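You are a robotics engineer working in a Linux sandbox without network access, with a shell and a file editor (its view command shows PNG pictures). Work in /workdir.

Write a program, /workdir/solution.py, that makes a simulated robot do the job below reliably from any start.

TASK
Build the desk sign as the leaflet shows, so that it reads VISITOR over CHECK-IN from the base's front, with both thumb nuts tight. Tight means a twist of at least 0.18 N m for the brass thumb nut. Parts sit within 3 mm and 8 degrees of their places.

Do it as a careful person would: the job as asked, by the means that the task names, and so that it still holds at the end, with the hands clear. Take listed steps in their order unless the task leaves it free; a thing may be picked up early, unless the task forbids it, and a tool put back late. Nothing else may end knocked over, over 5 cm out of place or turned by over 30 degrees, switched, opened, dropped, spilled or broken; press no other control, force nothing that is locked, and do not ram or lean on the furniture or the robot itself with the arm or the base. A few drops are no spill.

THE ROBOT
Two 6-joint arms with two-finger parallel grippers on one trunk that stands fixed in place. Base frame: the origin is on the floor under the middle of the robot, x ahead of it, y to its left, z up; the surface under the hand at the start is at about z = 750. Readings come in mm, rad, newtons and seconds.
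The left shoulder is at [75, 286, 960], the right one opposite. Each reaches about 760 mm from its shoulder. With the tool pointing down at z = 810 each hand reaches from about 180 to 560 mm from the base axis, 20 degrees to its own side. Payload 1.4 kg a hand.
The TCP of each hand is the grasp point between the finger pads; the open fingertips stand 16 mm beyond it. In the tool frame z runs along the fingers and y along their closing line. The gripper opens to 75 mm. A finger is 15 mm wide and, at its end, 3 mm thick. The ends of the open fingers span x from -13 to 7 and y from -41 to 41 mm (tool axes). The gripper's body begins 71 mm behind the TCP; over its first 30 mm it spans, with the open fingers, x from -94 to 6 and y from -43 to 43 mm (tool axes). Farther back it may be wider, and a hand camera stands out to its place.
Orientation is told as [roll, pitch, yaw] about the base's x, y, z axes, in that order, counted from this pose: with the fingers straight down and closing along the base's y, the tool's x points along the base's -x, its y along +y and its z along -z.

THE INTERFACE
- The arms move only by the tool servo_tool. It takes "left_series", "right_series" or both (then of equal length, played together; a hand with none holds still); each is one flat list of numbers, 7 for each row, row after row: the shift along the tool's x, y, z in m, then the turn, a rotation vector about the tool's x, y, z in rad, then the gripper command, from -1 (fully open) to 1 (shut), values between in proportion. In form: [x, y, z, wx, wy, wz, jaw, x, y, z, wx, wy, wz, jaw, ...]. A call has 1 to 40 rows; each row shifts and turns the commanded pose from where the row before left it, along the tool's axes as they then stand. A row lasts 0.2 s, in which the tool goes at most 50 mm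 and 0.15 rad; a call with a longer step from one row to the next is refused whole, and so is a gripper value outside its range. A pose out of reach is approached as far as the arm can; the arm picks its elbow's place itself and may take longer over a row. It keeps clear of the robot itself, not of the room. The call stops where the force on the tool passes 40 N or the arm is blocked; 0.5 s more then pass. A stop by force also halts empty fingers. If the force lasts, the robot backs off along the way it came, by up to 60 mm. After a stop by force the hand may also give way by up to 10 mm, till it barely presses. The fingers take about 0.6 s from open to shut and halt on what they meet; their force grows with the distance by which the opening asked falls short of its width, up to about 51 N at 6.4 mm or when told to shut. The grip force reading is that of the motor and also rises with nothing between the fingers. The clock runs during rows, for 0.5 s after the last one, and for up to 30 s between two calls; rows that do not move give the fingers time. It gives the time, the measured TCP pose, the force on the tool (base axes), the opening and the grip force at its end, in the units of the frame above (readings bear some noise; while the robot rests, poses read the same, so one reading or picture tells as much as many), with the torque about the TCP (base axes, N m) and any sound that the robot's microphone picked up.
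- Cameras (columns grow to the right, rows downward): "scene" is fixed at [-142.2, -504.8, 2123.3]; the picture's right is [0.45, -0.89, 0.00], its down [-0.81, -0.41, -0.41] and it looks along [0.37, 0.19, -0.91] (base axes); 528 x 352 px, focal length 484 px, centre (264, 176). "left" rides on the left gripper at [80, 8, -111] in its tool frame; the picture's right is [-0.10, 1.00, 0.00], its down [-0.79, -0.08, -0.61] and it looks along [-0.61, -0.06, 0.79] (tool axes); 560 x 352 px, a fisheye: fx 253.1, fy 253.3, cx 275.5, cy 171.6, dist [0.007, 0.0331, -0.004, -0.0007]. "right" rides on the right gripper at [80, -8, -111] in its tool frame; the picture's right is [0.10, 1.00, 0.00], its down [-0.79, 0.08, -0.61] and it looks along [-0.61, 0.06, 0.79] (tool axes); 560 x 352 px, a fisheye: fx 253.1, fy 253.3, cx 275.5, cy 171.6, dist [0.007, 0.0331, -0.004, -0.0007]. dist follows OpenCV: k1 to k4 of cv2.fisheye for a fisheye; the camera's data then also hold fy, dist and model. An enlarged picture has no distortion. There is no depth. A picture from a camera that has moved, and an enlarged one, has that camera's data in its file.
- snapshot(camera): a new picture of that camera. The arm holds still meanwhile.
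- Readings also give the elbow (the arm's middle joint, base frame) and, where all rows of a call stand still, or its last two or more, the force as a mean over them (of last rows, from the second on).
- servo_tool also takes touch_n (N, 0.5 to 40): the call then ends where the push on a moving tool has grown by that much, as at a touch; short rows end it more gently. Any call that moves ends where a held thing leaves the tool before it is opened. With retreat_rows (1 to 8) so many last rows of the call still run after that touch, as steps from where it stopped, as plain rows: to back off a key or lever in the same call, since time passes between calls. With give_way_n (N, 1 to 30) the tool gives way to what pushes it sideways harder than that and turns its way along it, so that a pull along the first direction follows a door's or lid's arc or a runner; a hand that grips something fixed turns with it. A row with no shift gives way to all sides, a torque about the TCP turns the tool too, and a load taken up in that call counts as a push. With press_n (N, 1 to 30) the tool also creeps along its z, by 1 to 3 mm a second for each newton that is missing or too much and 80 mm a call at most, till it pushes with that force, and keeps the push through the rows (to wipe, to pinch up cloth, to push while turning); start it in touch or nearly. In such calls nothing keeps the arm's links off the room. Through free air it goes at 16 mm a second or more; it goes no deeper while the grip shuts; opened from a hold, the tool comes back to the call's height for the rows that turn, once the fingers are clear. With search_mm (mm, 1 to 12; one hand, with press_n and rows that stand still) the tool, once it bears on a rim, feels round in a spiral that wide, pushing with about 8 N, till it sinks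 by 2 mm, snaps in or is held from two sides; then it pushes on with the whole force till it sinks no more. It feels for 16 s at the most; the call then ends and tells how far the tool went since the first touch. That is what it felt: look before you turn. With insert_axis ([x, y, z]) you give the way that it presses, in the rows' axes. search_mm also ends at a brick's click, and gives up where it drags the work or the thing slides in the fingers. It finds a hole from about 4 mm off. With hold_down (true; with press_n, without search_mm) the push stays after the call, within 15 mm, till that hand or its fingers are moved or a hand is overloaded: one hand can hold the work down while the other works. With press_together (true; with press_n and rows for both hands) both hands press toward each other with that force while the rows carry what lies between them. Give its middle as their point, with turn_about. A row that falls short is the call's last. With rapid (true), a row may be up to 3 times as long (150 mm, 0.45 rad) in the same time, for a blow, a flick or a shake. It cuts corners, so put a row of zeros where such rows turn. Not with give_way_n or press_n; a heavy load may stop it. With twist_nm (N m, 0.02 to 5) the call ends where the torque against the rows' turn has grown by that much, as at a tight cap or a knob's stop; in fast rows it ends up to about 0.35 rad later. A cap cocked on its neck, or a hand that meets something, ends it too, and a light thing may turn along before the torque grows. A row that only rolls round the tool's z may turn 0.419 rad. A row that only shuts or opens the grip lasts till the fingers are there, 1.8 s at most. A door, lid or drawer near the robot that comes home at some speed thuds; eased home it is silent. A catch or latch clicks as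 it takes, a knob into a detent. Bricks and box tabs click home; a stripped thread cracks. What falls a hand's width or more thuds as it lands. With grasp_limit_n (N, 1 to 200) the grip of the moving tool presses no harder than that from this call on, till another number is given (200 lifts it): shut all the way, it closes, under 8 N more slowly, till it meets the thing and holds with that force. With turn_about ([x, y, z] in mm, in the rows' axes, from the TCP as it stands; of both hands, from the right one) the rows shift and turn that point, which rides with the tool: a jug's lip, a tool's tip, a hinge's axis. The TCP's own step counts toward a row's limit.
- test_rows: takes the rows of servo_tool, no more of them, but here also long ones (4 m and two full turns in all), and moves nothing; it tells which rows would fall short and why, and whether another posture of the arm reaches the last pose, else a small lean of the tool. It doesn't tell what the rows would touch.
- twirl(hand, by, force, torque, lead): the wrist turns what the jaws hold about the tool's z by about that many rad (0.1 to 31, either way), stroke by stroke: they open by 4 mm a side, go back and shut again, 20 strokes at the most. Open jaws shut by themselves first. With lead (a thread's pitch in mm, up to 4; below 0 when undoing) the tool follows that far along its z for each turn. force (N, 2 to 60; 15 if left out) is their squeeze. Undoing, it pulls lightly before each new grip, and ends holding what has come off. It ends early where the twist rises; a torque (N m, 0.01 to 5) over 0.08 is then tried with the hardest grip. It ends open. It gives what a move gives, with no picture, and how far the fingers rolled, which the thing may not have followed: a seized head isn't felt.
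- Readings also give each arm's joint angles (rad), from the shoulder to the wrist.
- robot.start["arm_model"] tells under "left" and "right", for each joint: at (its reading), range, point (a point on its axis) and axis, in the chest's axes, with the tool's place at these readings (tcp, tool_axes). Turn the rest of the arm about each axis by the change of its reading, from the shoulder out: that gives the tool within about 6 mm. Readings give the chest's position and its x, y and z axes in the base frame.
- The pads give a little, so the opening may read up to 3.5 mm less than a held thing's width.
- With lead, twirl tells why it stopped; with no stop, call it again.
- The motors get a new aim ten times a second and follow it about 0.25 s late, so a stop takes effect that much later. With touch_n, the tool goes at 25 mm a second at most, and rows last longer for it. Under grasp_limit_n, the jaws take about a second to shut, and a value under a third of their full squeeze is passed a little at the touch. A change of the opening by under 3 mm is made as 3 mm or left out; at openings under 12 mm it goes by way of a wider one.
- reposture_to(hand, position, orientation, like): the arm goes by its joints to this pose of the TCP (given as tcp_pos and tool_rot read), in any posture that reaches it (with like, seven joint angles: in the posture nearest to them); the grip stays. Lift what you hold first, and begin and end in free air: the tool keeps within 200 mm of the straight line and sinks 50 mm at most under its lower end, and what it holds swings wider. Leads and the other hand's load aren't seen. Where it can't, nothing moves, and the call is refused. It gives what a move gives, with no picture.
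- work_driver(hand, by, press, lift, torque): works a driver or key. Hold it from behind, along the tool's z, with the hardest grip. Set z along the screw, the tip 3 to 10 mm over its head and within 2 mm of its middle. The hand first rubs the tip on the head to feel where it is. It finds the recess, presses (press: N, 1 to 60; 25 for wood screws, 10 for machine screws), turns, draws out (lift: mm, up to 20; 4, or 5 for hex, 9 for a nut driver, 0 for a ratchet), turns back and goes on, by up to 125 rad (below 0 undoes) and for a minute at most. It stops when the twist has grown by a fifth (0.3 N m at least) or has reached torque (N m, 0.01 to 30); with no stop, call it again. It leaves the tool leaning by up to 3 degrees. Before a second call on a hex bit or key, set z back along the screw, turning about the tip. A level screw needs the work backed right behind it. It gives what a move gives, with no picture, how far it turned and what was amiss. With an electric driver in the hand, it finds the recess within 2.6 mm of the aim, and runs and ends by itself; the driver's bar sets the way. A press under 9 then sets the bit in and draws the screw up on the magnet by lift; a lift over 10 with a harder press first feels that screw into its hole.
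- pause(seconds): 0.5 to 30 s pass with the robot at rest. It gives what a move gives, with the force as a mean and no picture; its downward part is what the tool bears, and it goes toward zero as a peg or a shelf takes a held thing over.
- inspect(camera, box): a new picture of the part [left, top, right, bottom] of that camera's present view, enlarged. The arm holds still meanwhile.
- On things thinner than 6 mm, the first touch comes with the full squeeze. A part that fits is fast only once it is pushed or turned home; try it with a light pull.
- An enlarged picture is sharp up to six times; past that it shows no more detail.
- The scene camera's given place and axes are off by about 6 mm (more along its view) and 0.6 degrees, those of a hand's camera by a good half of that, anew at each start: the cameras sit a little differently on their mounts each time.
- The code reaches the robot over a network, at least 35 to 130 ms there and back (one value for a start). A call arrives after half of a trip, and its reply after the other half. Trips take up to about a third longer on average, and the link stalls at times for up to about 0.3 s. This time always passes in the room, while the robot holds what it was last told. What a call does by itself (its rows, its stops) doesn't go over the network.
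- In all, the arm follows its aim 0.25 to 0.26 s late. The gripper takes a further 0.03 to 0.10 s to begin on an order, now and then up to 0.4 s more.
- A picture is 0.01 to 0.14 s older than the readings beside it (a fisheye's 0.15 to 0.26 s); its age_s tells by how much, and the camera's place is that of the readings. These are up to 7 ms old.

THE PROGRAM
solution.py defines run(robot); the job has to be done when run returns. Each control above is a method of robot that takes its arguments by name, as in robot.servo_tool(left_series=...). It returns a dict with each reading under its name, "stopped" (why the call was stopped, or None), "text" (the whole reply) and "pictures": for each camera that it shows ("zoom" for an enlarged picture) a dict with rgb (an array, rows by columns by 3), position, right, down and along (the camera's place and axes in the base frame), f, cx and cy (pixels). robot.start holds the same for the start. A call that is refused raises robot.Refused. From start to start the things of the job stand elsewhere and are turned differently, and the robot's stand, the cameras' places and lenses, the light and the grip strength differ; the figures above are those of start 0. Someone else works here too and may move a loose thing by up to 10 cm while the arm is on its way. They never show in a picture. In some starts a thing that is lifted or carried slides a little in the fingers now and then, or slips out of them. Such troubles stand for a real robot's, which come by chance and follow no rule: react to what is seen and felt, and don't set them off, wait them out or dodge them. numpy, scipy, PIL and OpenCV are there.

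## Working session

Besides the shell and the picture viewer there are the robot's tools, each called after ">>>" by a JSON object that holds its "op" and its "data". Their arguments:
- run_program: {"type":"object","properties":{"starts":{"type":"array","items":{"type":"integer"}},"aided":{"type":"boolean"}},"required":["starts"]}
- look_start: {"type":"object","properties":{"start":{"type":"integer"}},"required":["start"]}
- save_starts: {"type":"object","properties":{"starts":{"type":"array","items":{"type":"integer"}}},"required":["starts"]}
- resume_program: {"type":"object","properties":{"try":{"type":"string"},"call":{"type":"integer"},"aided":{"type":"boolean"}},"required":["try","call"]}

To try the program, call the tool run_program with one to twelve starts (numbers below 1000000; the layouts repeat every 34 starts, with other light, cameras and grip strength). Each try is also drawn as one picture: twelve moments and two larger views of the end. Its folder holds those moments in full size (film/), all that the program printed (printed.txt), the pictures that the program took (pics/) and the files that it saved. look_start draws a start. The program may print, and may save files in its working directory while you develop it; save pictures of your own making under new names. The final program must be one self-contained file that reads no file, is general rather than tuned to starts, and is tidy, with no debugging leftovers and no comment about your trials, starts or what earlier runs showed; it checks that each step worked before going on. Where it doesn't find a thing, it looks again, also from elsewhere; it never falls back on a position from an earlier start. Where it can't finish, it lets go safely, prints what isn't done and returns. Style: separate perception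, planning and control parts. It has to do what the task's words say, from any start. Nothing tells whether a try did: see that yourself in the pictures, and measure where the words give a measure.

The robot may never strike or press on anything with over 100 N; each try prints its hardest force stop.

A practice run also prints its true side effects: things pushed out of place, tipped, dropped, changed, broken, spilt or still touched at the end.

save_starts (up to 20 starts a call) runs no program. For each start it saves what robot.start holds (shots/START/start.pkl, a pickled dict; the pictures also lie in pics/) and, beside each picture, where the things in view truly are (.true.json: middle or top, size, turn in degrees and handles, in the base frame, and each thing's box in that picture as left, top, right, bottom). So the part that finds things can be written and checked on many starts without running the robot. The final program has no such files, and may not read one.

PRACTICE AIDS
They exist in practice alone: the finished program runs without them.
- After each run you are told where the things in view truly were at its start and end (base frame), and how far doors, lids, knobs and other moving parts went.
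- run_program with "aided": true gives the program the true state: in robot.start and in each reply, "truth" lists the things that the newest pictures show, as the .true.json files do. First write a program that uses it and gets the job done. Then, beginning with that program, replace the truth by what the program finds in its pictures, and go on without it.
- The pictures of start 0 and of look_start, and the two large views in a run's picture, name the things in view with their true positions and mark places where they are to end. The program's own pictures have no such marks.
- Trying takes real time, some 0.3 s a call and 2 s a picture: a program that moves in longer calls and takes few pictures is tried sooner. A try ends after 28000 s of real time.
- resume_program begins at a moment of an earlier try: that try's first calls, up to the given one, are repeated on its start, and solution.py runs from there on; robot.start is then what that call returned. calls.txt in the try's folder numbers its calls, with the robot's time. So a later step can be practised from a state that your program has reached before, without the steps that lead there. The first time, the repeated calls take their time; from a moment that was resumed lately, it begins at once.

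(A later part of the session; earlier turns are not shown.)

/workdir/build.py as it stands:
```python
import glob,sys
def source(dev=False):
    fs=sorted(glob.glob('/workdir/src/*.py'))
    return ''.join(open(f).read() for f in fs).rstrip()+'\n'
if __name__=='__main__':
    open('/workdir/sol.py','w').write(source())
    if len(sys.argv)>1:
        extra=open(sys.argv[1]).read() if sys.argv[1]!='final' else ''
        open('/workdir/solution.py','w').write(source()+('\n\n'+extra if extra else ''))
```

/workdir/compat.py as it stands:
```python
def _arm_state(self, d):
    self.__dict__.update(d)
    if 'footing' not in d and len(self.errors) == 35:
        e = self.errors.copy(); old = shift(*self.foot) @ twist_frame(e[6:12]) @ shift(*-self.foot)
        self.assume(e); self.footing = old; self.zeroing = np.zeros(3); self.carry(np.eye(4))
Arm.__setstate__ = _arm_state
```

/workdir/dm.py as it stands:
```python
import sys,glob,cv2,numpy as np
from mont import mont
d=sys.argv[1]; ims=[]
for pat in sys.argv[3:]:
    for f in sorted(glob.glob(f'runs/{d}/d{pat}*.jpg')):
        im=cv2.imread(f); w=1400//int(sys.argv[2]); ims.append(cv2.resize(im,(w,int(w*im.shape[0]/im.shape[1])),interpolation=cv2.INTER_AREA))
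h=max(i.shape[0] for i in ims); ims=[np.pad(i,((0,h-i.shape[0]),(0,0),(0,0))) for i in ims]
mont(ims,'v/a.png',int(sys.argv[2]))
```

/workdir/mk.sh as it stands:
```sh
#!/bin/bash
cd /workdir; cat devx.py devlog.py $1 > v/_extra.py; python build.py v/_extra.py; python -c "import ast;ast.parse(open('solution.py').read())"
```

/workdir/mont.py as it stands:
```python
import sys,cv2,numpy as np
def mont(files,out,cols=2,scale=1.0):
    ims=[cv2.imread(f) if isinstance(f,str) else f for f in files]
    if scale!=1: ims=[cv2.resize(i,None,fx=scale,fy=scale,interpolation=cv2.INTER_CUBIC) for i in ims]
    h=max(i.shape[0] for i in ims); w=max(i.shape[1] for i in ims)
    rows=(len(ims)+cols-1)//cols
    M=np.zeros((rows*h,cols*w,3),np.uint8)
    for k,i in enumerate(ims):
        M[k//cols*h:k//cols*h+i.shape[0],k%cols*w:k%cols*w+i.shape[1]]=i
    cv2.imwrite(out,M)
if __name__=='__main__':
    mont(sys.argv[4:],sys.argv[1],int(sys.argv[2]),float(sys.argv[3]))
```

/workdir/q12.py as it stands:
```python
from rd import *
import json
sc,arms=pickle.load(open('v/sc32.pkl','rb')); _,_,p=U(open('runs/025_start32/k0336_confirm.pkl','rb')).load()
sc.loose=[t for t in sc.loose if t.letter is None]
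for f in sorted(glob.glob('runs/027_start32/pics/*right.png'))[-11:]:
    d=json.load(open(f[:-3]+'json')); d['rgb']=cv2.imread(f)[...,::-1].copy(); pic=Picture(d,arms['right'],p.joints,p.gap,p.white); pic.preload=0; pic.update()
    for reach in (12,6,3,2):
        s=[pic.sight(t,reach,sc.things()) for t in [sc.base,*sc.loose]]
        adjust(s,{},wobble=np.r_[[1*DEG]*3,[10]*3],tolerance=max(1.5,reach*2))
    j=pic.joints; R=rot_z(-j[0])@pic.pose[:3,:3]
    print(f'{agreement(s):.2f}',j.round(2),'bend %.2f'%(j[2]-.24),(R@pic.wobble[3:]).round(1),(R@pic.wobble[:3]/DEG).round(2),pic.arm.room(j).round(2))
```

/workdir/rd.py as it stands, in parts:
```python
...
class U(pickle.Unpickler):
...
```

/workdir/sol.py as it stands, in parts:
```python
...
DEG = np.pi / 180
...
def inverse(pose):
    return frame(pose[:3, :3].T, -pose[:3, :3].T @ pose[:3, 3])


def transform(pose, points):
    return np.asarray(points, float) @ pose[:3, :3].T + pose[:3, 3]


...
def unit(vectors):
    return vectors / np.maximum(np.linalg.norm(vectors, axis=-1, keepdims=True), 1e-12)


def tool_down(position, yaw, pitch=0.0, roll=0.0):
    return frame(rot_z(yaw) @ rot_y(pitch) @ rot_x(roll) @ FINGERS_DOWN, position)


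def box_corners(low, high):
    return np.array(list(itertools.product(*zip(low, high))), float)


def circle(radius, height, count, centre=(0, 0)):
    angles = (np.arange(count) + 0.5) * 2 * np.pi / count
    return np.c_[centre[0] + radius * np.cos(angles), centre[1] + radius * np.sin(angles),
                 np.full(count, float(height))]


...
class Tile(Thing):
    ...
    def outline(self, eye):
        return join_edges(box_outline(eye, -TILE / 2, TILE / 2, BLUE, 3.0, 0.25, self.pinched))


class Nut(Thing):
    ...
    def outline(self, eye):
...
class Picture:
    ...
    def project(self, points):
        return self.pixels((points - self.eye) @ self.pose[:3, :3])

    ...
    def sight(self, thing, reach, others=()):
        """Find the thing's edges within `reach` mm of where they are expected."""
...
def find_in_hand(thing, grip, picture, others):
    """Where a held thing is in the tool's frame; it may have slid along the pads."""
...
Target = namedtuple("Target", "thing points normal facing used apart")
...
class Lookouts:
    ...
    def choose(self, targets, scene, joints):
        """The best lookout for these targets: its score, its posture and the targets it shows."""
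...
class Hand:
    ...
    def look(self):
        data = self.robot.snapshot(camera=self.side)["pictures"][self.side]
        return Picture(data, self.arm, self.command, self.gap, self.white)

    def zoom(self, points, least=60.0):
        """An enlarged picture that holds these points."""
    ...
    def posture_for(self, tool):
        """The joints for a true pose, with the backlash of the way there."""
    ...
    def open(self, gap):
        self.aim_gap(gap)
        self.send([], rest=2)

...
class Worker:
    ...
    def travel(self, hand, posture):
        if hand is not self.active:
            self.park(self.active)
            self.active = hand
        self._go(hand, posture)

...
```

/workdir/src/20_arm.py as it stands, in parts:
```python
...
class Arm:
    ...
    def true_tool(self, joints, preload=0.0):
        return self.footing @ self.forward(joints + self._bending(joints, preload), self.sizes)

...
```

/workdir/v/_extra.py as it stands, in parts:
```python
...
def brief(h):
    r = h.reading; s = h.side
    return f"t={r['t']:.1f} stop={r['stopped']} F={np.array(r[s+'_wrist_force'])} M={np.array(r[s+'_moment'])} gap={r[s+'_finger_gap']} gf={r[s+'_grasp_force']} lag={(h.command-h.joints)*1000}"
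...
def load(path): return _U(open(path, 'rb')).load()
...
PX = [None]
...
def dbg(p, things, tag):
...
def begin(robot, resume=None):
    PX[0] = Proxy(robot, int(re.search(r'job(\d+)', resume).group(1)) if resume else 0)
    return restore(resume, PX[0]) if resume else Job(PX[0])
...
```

```bash
cd /workdir && sed -i '/^sc.loose=/d' q12.py && python q12.py; sed -n 90,148p runs/025_start32/log.txt | cut -c1-150 | grep -v -E "as_seen|in hand"; grep -n "CHECK-IN 0" -A48 runs/025_start29/log.txt runs/025_start31/log.txt runs/025_start3/log.txt | grep -E "pick|seat|touched" | cut -c1-170
```

```text
0.75 [-0.52  1.09  0.67  1.07  0.24 -0.9 ] bend 0.43 [-1.4 -1.7  1. ] [ 0.17 -0.15 -0.31] -0.1
0.75 [-0.52  1.07  0.76  1.03  0.24 -0.9 ] bend 0.52 [-2.2 -2.2 -1. ] [ 0.13  0.1  -0.32] -0.02
0.76 [-0.52  0.99  0.89  0.96  0.23 -0.9 ] bend 0.65 [-2.1 -2.  -1.4] [ 0.23  0.09 -0.17] 0.11
0.80 [-0.52  0.9   1.04  0.89  0.24 -0.9 ] bend 0.80 [-2.2 -1.4 -1.2] [ 0.05  0.14 -0.21] 0.27
0.72 [-0.53  0.75  1.29  0.78  0.24 -0.9 ] bend 1.05 [-1.8 -1.  -1.2] [ 0.09  0.14 -0.22] 0.52
0.75 [-0.53  0.6   1.55  0.68  0.24 -0.91] bend 1.31 [-1.4 -0.9 -0.7] [ 0.11  0.25 -0.21] 0.78
0.74 [-0.52  0.74  1.3   0.79  0.23 -0.9 ] bend 1.06 [-0.9 -1.1  0.9] [ 0.25 -0.03 -0.23] 0.52
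0.79 [-0.52  0.91  1.01  0.92  0.24 -0.91] bend 0.77 [-1.5 -1.2  0.8] [ 0.17 -0.21 -0.27] 0.23
0.76 [-0.52  0.98  0.9   0.96  0.24 -0.9 ] bend 0.66 [-1.2 -2.1  1.2] [ 0.16 -0.17 -0.22] 0.12
0.76 [-0.52  1.06  0.73  1.04  0.23 -0.9 ] bend 0.49 [-1.6 -1.7  1. ] [ 0.31 -0.2  -0.18] -0.04
0.76 [-0.52  1.08  0.7   1.06  0.23 -0.9 ] bend 0.46 [-1.4 -1.7  0.7] [ 0.31 -0.19 -0.32] -0.07
  288.9 #141 STEP put_tile CHECK-IN 0
  288.9 #141  pick right TileC@[ 280 -188  774] [ 280. -188.  774.] z[0. 0. 1.] yaw0 w12 z[ 0.    0.64 -0.77] tip[ 0. -4.  5.] c0.5
  291.1 #143   confirm TileC@[ 276 -187  774] fit 0.81 [ 0.   0.   1.1 -3.7  0.7 -0.2]
  302.1 #148   held gap 12.0
  311.2 #153   seat 1.0 [ 3.4  2.9 -2.4]
  311.2 #154   touched [ 3.3  3.8 -2. ] side -1
  313.7 #155   seat 1.0 [-2.1 -1.3 -1.6]
  317.7 #156   seat 0.3 [-1.7 -0.3 -3.2]
  329.4 #163   seat 1.0 [ 1.2  4.5 -2.9]
  329.4 #164   touched [ 1.5  5.2 -2. ] side -1
  331.9 #165   seat 1.0 [-2.3  0.4 -1.6]
  335.7 #166   seat 0.3 [-2.   0.1 -3.2]
  347.1 #173   seat 1.0 [ 3.2  2.7 -2.8]
  347.1 #174   touched [ 3.5  2.7 -1.9] side -1
  349.4 #175   seat 1.0 [-1.6 -1.8 -1.9]
  353.4 #176   seat 0.3 [-1.6 -0.6 -3.5]
  365.1 #183   seat 1.0 [ 2.7  3.6 -2.6]
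  365.1 #184   touched [ 2.9  3.3 -2. ] side -1
  367.4 #185   seat 1.0 [-2.3 -1.5 -1.2]
  371.4 #186   seat 0.3 [-1.9 -0.8 -3. ]
  376.8 #189 TROUBLE the tile doesn't go into its slot None < run put_tile work run <module> _run_code _run_module_as_main
  376.8 #189 STEP recover
  388.0 #196    trim 4.8
  395.4 #200  set down TileC@[ 280 -188  774] [ 280. -188.  774.] z[0. 0. 1.] yaw0
  395.4 #200 STEP put_tile CHECK-IN 0
  395.4 #200  pick right TileC@[ 280 -188  774] [ 280. -188.  774.] z[0. 0. 1.] yaw0 w12 z[ 0.    0.64 -0.77] tip[ 0. -4.  5.] c0.5
  397.6 #202   confirm TileC@[ 278 -186  774] fit 0.83 [-0.   0.   0.6 -2.   1.9 -0.1]
  407.3 #206    trim 5.2
  410.8 #208   held gap 12.0
  419.9 #213   seat 1.0 [ 2.2  3.1 -2.2]
  419.9 #214   touched [ 2.5  4.  -2.1] side -1
  422.4 #215   seat 1.0 [-1.3 -1.  -1.7]
  426.2 #216   seat 0.3 [-1.5 -0.6 -8.2]
  428.6 #217   seat 0.0 [ 0.5  1.2 -7.6]
  435.7 #222   read TileC@[ 399 -182  789] ('C', False)
  435.7 #222   rise TileC@[ 399 -182  789] -0.5 fit 0.96
  435.7 #222 STEP put_tile CHECK-IN 1
runs/025_start29/log.txt-44-  142.3 #69  pick right TileC@[ 175 -510  774] [ 175.1 -509.6  774. ] z[ 0. -0.  1.] yaw-153 w12 z[ 0. -0. -1.] tip[0. 0. 0.] c0.0
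runs/025_start29/log.txt-49-  169.4 #83  pick right TileC@[ 196 -500  774] [ 196. -500.  774.] z[0. 0. 1.] yaw-90 w12 z[ 0.    0.64 -0.77] tip[ 0. -4.  5.] c0.5
runs/025_start29/log.txt-55-  192.9 #94   seat 1.0 [ 3.2  5.6 -1.8]
runs/025_start29/log.txt-58-  192.9 #95   touched [ 3.4  6.4 -2. ] side 1
runs/025_start29/log.txt-59-  195.6 #96   seat 1.0 [ 1.  -0.2 -3.7]
runs/025_start29/log.txt-60-  200.2 #97   seat 0.3 [ 0.4  1.6 -7.7]
runs/025_start29/log.txt-61-  202.6 #98   seat 0.0 [ 0.4  1.5 -7.5]
runs/025_start29/log.txt-66-  210.7 #103  pick right TileH@[ 363 -500  779] [ 363.3 -500.3  778.9] z[0. 0. 1.] yaw0 w12 z[ 0. -0. -1.] tip[0. 0. 0.] c0.0
runs/025_start29/log.txt-71-  238.3 #117  pick right TileH@[ 196 -500  774] [ 196. -500.  774.] z[0. 0. 1.] yaw-60 w12 z[ 0.    0.5  -0.87] tip[ 0. -2.  3.] c0.0
runs/025_start29/log.txt-76-  268.7 #130   seat 1.0 [ 4.   4.1 -2.3]
runs/025_start31/log.txt-45-  151.3 #71  pick right TileC@[ 197 -244  774] [ 196.5 -244.2  774. ] z[-0. -0.  1.] yaw-87 w12 z[ 0.   -0.17 -0.98] tip[ 0. -6.  7.] c2.3 SKE
runs/025_start31/log.txt-50-  181.9 #84  pick right TileC@[ 220 -188  774] [ 220. -188.  774.] z[0. 0. 1.] yaw0 w12 z[ 0.    0.64 -0.77] tip[ 0. -4.  5.] c0.5
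runs/025_start31/log.txt-57-  208.1 #97   seat 1.0 [ 3.2  2.9 -1.7]
runs/025_start31/log.txt-60-  208.1 #98   touched [ 4.7  3.1 -1.7] side 1
runs/025_start31/log.txt-61-  210.4 #99   seat 1.0 [ 0.9  0.7 -6.5]
runs/025_start31/log.txt-62-  215.0 #100   seat 0.3 [ 1.1  0.7 -7.6]
runs/025_start31/log.txt-63-  217.4 #101   seat 0.0 [ 1.5  0.8 -7.7]
runs/025_start31/log.txt-68-  225.4 #106  pick right TileH@[ 356 -401  779] [ 356. -401.  779.] z[-0.  0.  1.] yaw-0 w12 z[ 0. -0. -1.] tip[0. 0. 0.] c0.0
runs/025_start31/log.txt-73-  256.5 #120  pick right TileH@[ 496 -404  774] [ 496. -404.  774.] z[0. 0. 1.] yaw180 w12 z[ 0.    0.5  -0.87] tip[ 0. -2.  3.] c0.0
runs/025_start3/log.txt-44-  131.9 #67  pick right TileC@[ 260 -281  774] [ 259.7 -281.3  774. ] z[ 0. -0.  1.] yaw122 w12 z[ 0.   -0.17 -0.98] tip[0. 0. 0.] c0.0
runs/025_start3/log.txt-49-  157.9 #79  pick right TileC@[ 304 -212  774] [ 304. -212.  774.] z[0. 0. 1.] yaw-150 w12 z[ 0.    0.64 -0.77] tip[ 0. -4.  5.] c0.5
runs/025_start3/log.txt-56-  192.1 #93   seat 1.0 [ 2.9  1.7 -1.5]
runs/025_start3/log.txt-59-  192.1 #94   touched [ 2.1  2.9 -2.2] side -1
runs/025_start3/log.txt-60-  194.4 #95   seat 1.0 [-0.2  2.1 -3. ]
runs/025_start3/log.txt-61-  196.2 #96   seat 1.0 [-1.   1.6 -2.9]
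runs/025_start3/log.txt-62-  199.9 #97   seat 0.3 [ 0.1  2.8 -8.3]
runs/025_start3/log.txt-63-  202.1 #98   seat 0.0 [ 1.2  3.  -7.7]
runs/025_start3/log.txt-68-  210.3 #103  pick right TileH@[ 449 -486  779] [ 449.  -486.5  778.7] z[0. 0. 1.] yaw-3 w12 z[ 0. -0. -1.] tip[0. 0. 0.] c0.0
runs/025_start3/log.txt-74-  246.8 #119  pick right TileH@[ 304 -356  774] [ 304. -356.  774.] z[0. 0. 1.] yaw180 w12 z[ 0.    0.5  -0.87] tip[ 0. -2.  3.] c0.0
```

```bash
cd /workdir && sed -n 48,62p runs/025_start32/log.txt | cut -c1-120; cat > e9.py <<'E'
def run(robot):
    job = begin(robot, '/workdir/runs/025_start32/job0130.pkl'); h = job.hands['right']; sc = job.scene
    h.reading = robot.start; print(brief(h))
    t = h.held; t.pose = h.tool @ h.grip
    p = h.zoom(t.corners, 130); dbg(p, [], 'a'); 
    p = h.look(); PX[0].calls += 1; dbg(p, [sc.base, t], 'b')
    l = job.hands['left']; l.reading = robot.start
    job.active = l
    tg = Target(t, transform(sc.base.pose,(0,110,30))[None], unit(np.array([-.5,.5,.5])), (0.7,1.0), [], 0.)
    score, posture, shown = job.lookouts[l].choose([tg], sc, l.joints)
    x = l.arm.true_tool(posture); print(x)
    post = l.posture_for(tool_down((300,-20,860), -100*DEG, 0))
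    post = l.posture_for(tool_down((330,-10,880), -75*DEG, 0))
    job.travel(l, post)
    p = l.look(); dbg(p, [], 'c')
    p = l.zoom(transform(sc.base.pose, box_corners((-20,95,10),(20,160,80)))); dbg(p, [], 'd')
E
./mk.sh e9.py
```

```text
  174.3 #78    trim 5.3
  181.1 #82  set down TileC@[ 268 -428  774] [ 268. -428.  774.] z[0. 0. 1.] yaw-60
  181.1 #82  pick right TileC@[ 268 -428  774] [ 268. -428.  774.] z[0. 0. 1.] yaw-60 w12 z[ 0.    0.64 -0.77] tip[ 0. -
  184.1 #84   confirm TileC@[ 264 -432  774] fit 0.97 [-0.  -0.  -0.9 -4.4 -3.9  0.3]
  195.2 #89   held gap 11.8
  199.3 #91   in hand fit 0.85 (tool axes) [-0.3  0.5 -0.3 -1.9 -0.5  1.8]
  199.3 #91   as_seen fit 0.96 [ 0.2 -1.3  0.5 -0.8]
  205.6 #94   seat 1.0 [ 1.8  3.7 -2.4]
  205.6 #95   in hand fit 0.87 (tool axes) [ 0.4 -0.1 -1.   0.5  0.3 -0.6]
  205.6 #95   as_seen fit 0.92 [ 0.1 -1.5  0.6 -2. ]
  205.6 #95   touched [ 2.3  4.5 -2.1] side -1
  208.4 #96   seat 1.0 [-1.7 -1.2 -2.4]
  212.0 #97   seat 0.3 [-2.  -0.5 -3.1]
  217.3 #101   in hand fit 0.92 (tool axes) [ 0.5 -0.1 -0.3 -1.1  0.5 -0.3]
  217.3 #101   as_seen fit 0.95 [ 0.1 -2.2  0.7 -1. ]
```

>>> {"op": "resume_program", "data": {"try": "025_start32", "call": 97}}

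```text
start 32: the program ran to its end; ended at 218 s after 5 calls; force stops 0; side effects: sg a3 is still touched; picture: runs/029_start32/film.png
truly, at the start (base frame, mm): slotted rail middle [566.0, -300.0, 771.0], turned -90.0 degrees; top rail middle [504.0, -300.0, 769.0], turned -90.0 degrees; letter c tile middle [291.0, 10.0, 774.0], turned -152.0 degrees; letter h tile middle [449.0, -600.0, 779.0], turned -90.0 degrees; letter e tile middle [635.0, -52.0, 774.0], turned 35.0 degrees; letter c tile middle [272.0, -377.0, 774.0], turned 142.0 degrees; letter k tile middle [577.0, -544.0, 774.0], turned 23.0 degrees; dash tile middle [313.0, -314.0, 774.0], turned 39.0 degrees; letter i tile middle [449.0, 0.0, 779.0], turned -90.0 degrees; letter n tile middle [323.0, -593.0, 774.0], turned -108.0 degrees; letter v tile middle [339.0, -98.0, 774.0], turned 117.0 degrees; letter i tile middle [524.0, -652.0, 779.0], turned -90.0 degrees; letter s tile middle [525.0, 52.0, 779.0], turned -90.0 degrees; letter i tile middle [248.0, -661.0, 774.0], turned 35.0 degrees; letter t tile middle [407.0, 110.0, 774.0], turned 89.0 degrees; letter o tile middle [690.0, -668.0, 774.0], turned -82.0 degrees
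truly, at the end (base frame, mm): slotted rail middle [566.0, -300.0, 771.0], turned -90.0 degrees; top rail middle [504.0, -300.0, 769.0], turned -90.0 degrees; letter c tile middle [291.0, 10.0, 774.0], turned -152.0 degrees; letter h tile middle [449.0, -600.0, 779.0], turned -90.0 degrees; letter e tile middle [635.0, -52.0, 774.0], turned 35.0 degrees; letter c tile middle [408.0, -180.0, 789.0], turned -92.0 degrees; letter k tile middle [577.0, -544.0, 774.0], turned 23.0 degrees; dash tile middle [313.0, -314.0, 774.0], turned 39.0 degrees; letter i tile middle [449.0, 0.0, 779.0], turned -90.0 degrees; letter n tile middle [323.0, -593.0, 774.0], turned -108.0 degrees; letter v tile middle [339.0, -98.0, 774.0], turned 117.0 degrees; letter i tile middle [524.0, -652.0, 779.0], turned -90.0 degrees; letter s tile middle [525.0, 52.0, 779.0], turned -90.0 degrees; letter i tile middle [248.0, -661.0, 774.0], turned 35.0 degrees; letter t tile middle [407.0, 110.0, 774.0], turned 89.0 degrees; letter o tile middle [690.0, -668.0, 774.0], turned -82.0 degrees
t=212.0 stop=None F=[-3.6 -0.4  9.9] M=[-0.02  0.06  0.05] gap=11.8 gf=59.4 lag=[  20.94 -259.98   65.07   31.14  -80.08   29.9 ]
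[[ -1.    -0.01  -0.02 412.87]
 [ -0.01   1.     0.01   8.35]
 [  0.02   0.01  -1.   857.28]
 [  0.     0.     0.     1.  ]]
```

```bash
cd /workdir && ls runs/029_start32/d*; python dm.py 029_start32 2 01; cat > q16.py <<'E'
from rd import *
ims=[]
for f in sys.argv[1:]:
    th,grip,p,others=U(open(f,'rb')).load(); g=find_in_hand(th,grip,p,others)
    im=cv2.resize(p.rgb[...,::-1],None,fx=1.3,fy=1.3)
    for t in [th,*others]:
        s=p.sight(t,2,[th,*others]); e=t.outline(transform(inverse(t.pose),p.eye))
        for uv in p.project(transform(t.pose,e.points)):
            if np.abs(uv).max()<2000: cv2.circle(im,tuple(int(round(v*16)) for v in (uv+.5)*1.3-.5),14,(0,255,0),-1,cv2.LINE_AA,4)
    ims.append(im)
mont(ims,'v/b.png',2)
E
NB=1 python q16.py runs/025_start32/k0091_hand.pkl runs/025_start32/k0095_hand.pkl runs/025_start32/k0105_hand.pkl runs/025_start32/k0214_hand.pkl
```

```text
runs/029_start32/d0131_a.jpg
runs/029_start32/d0133_b.jpg
runs/029_start32/d0135_c.jpg
runs/029_start32/d0136_d.jpg
```

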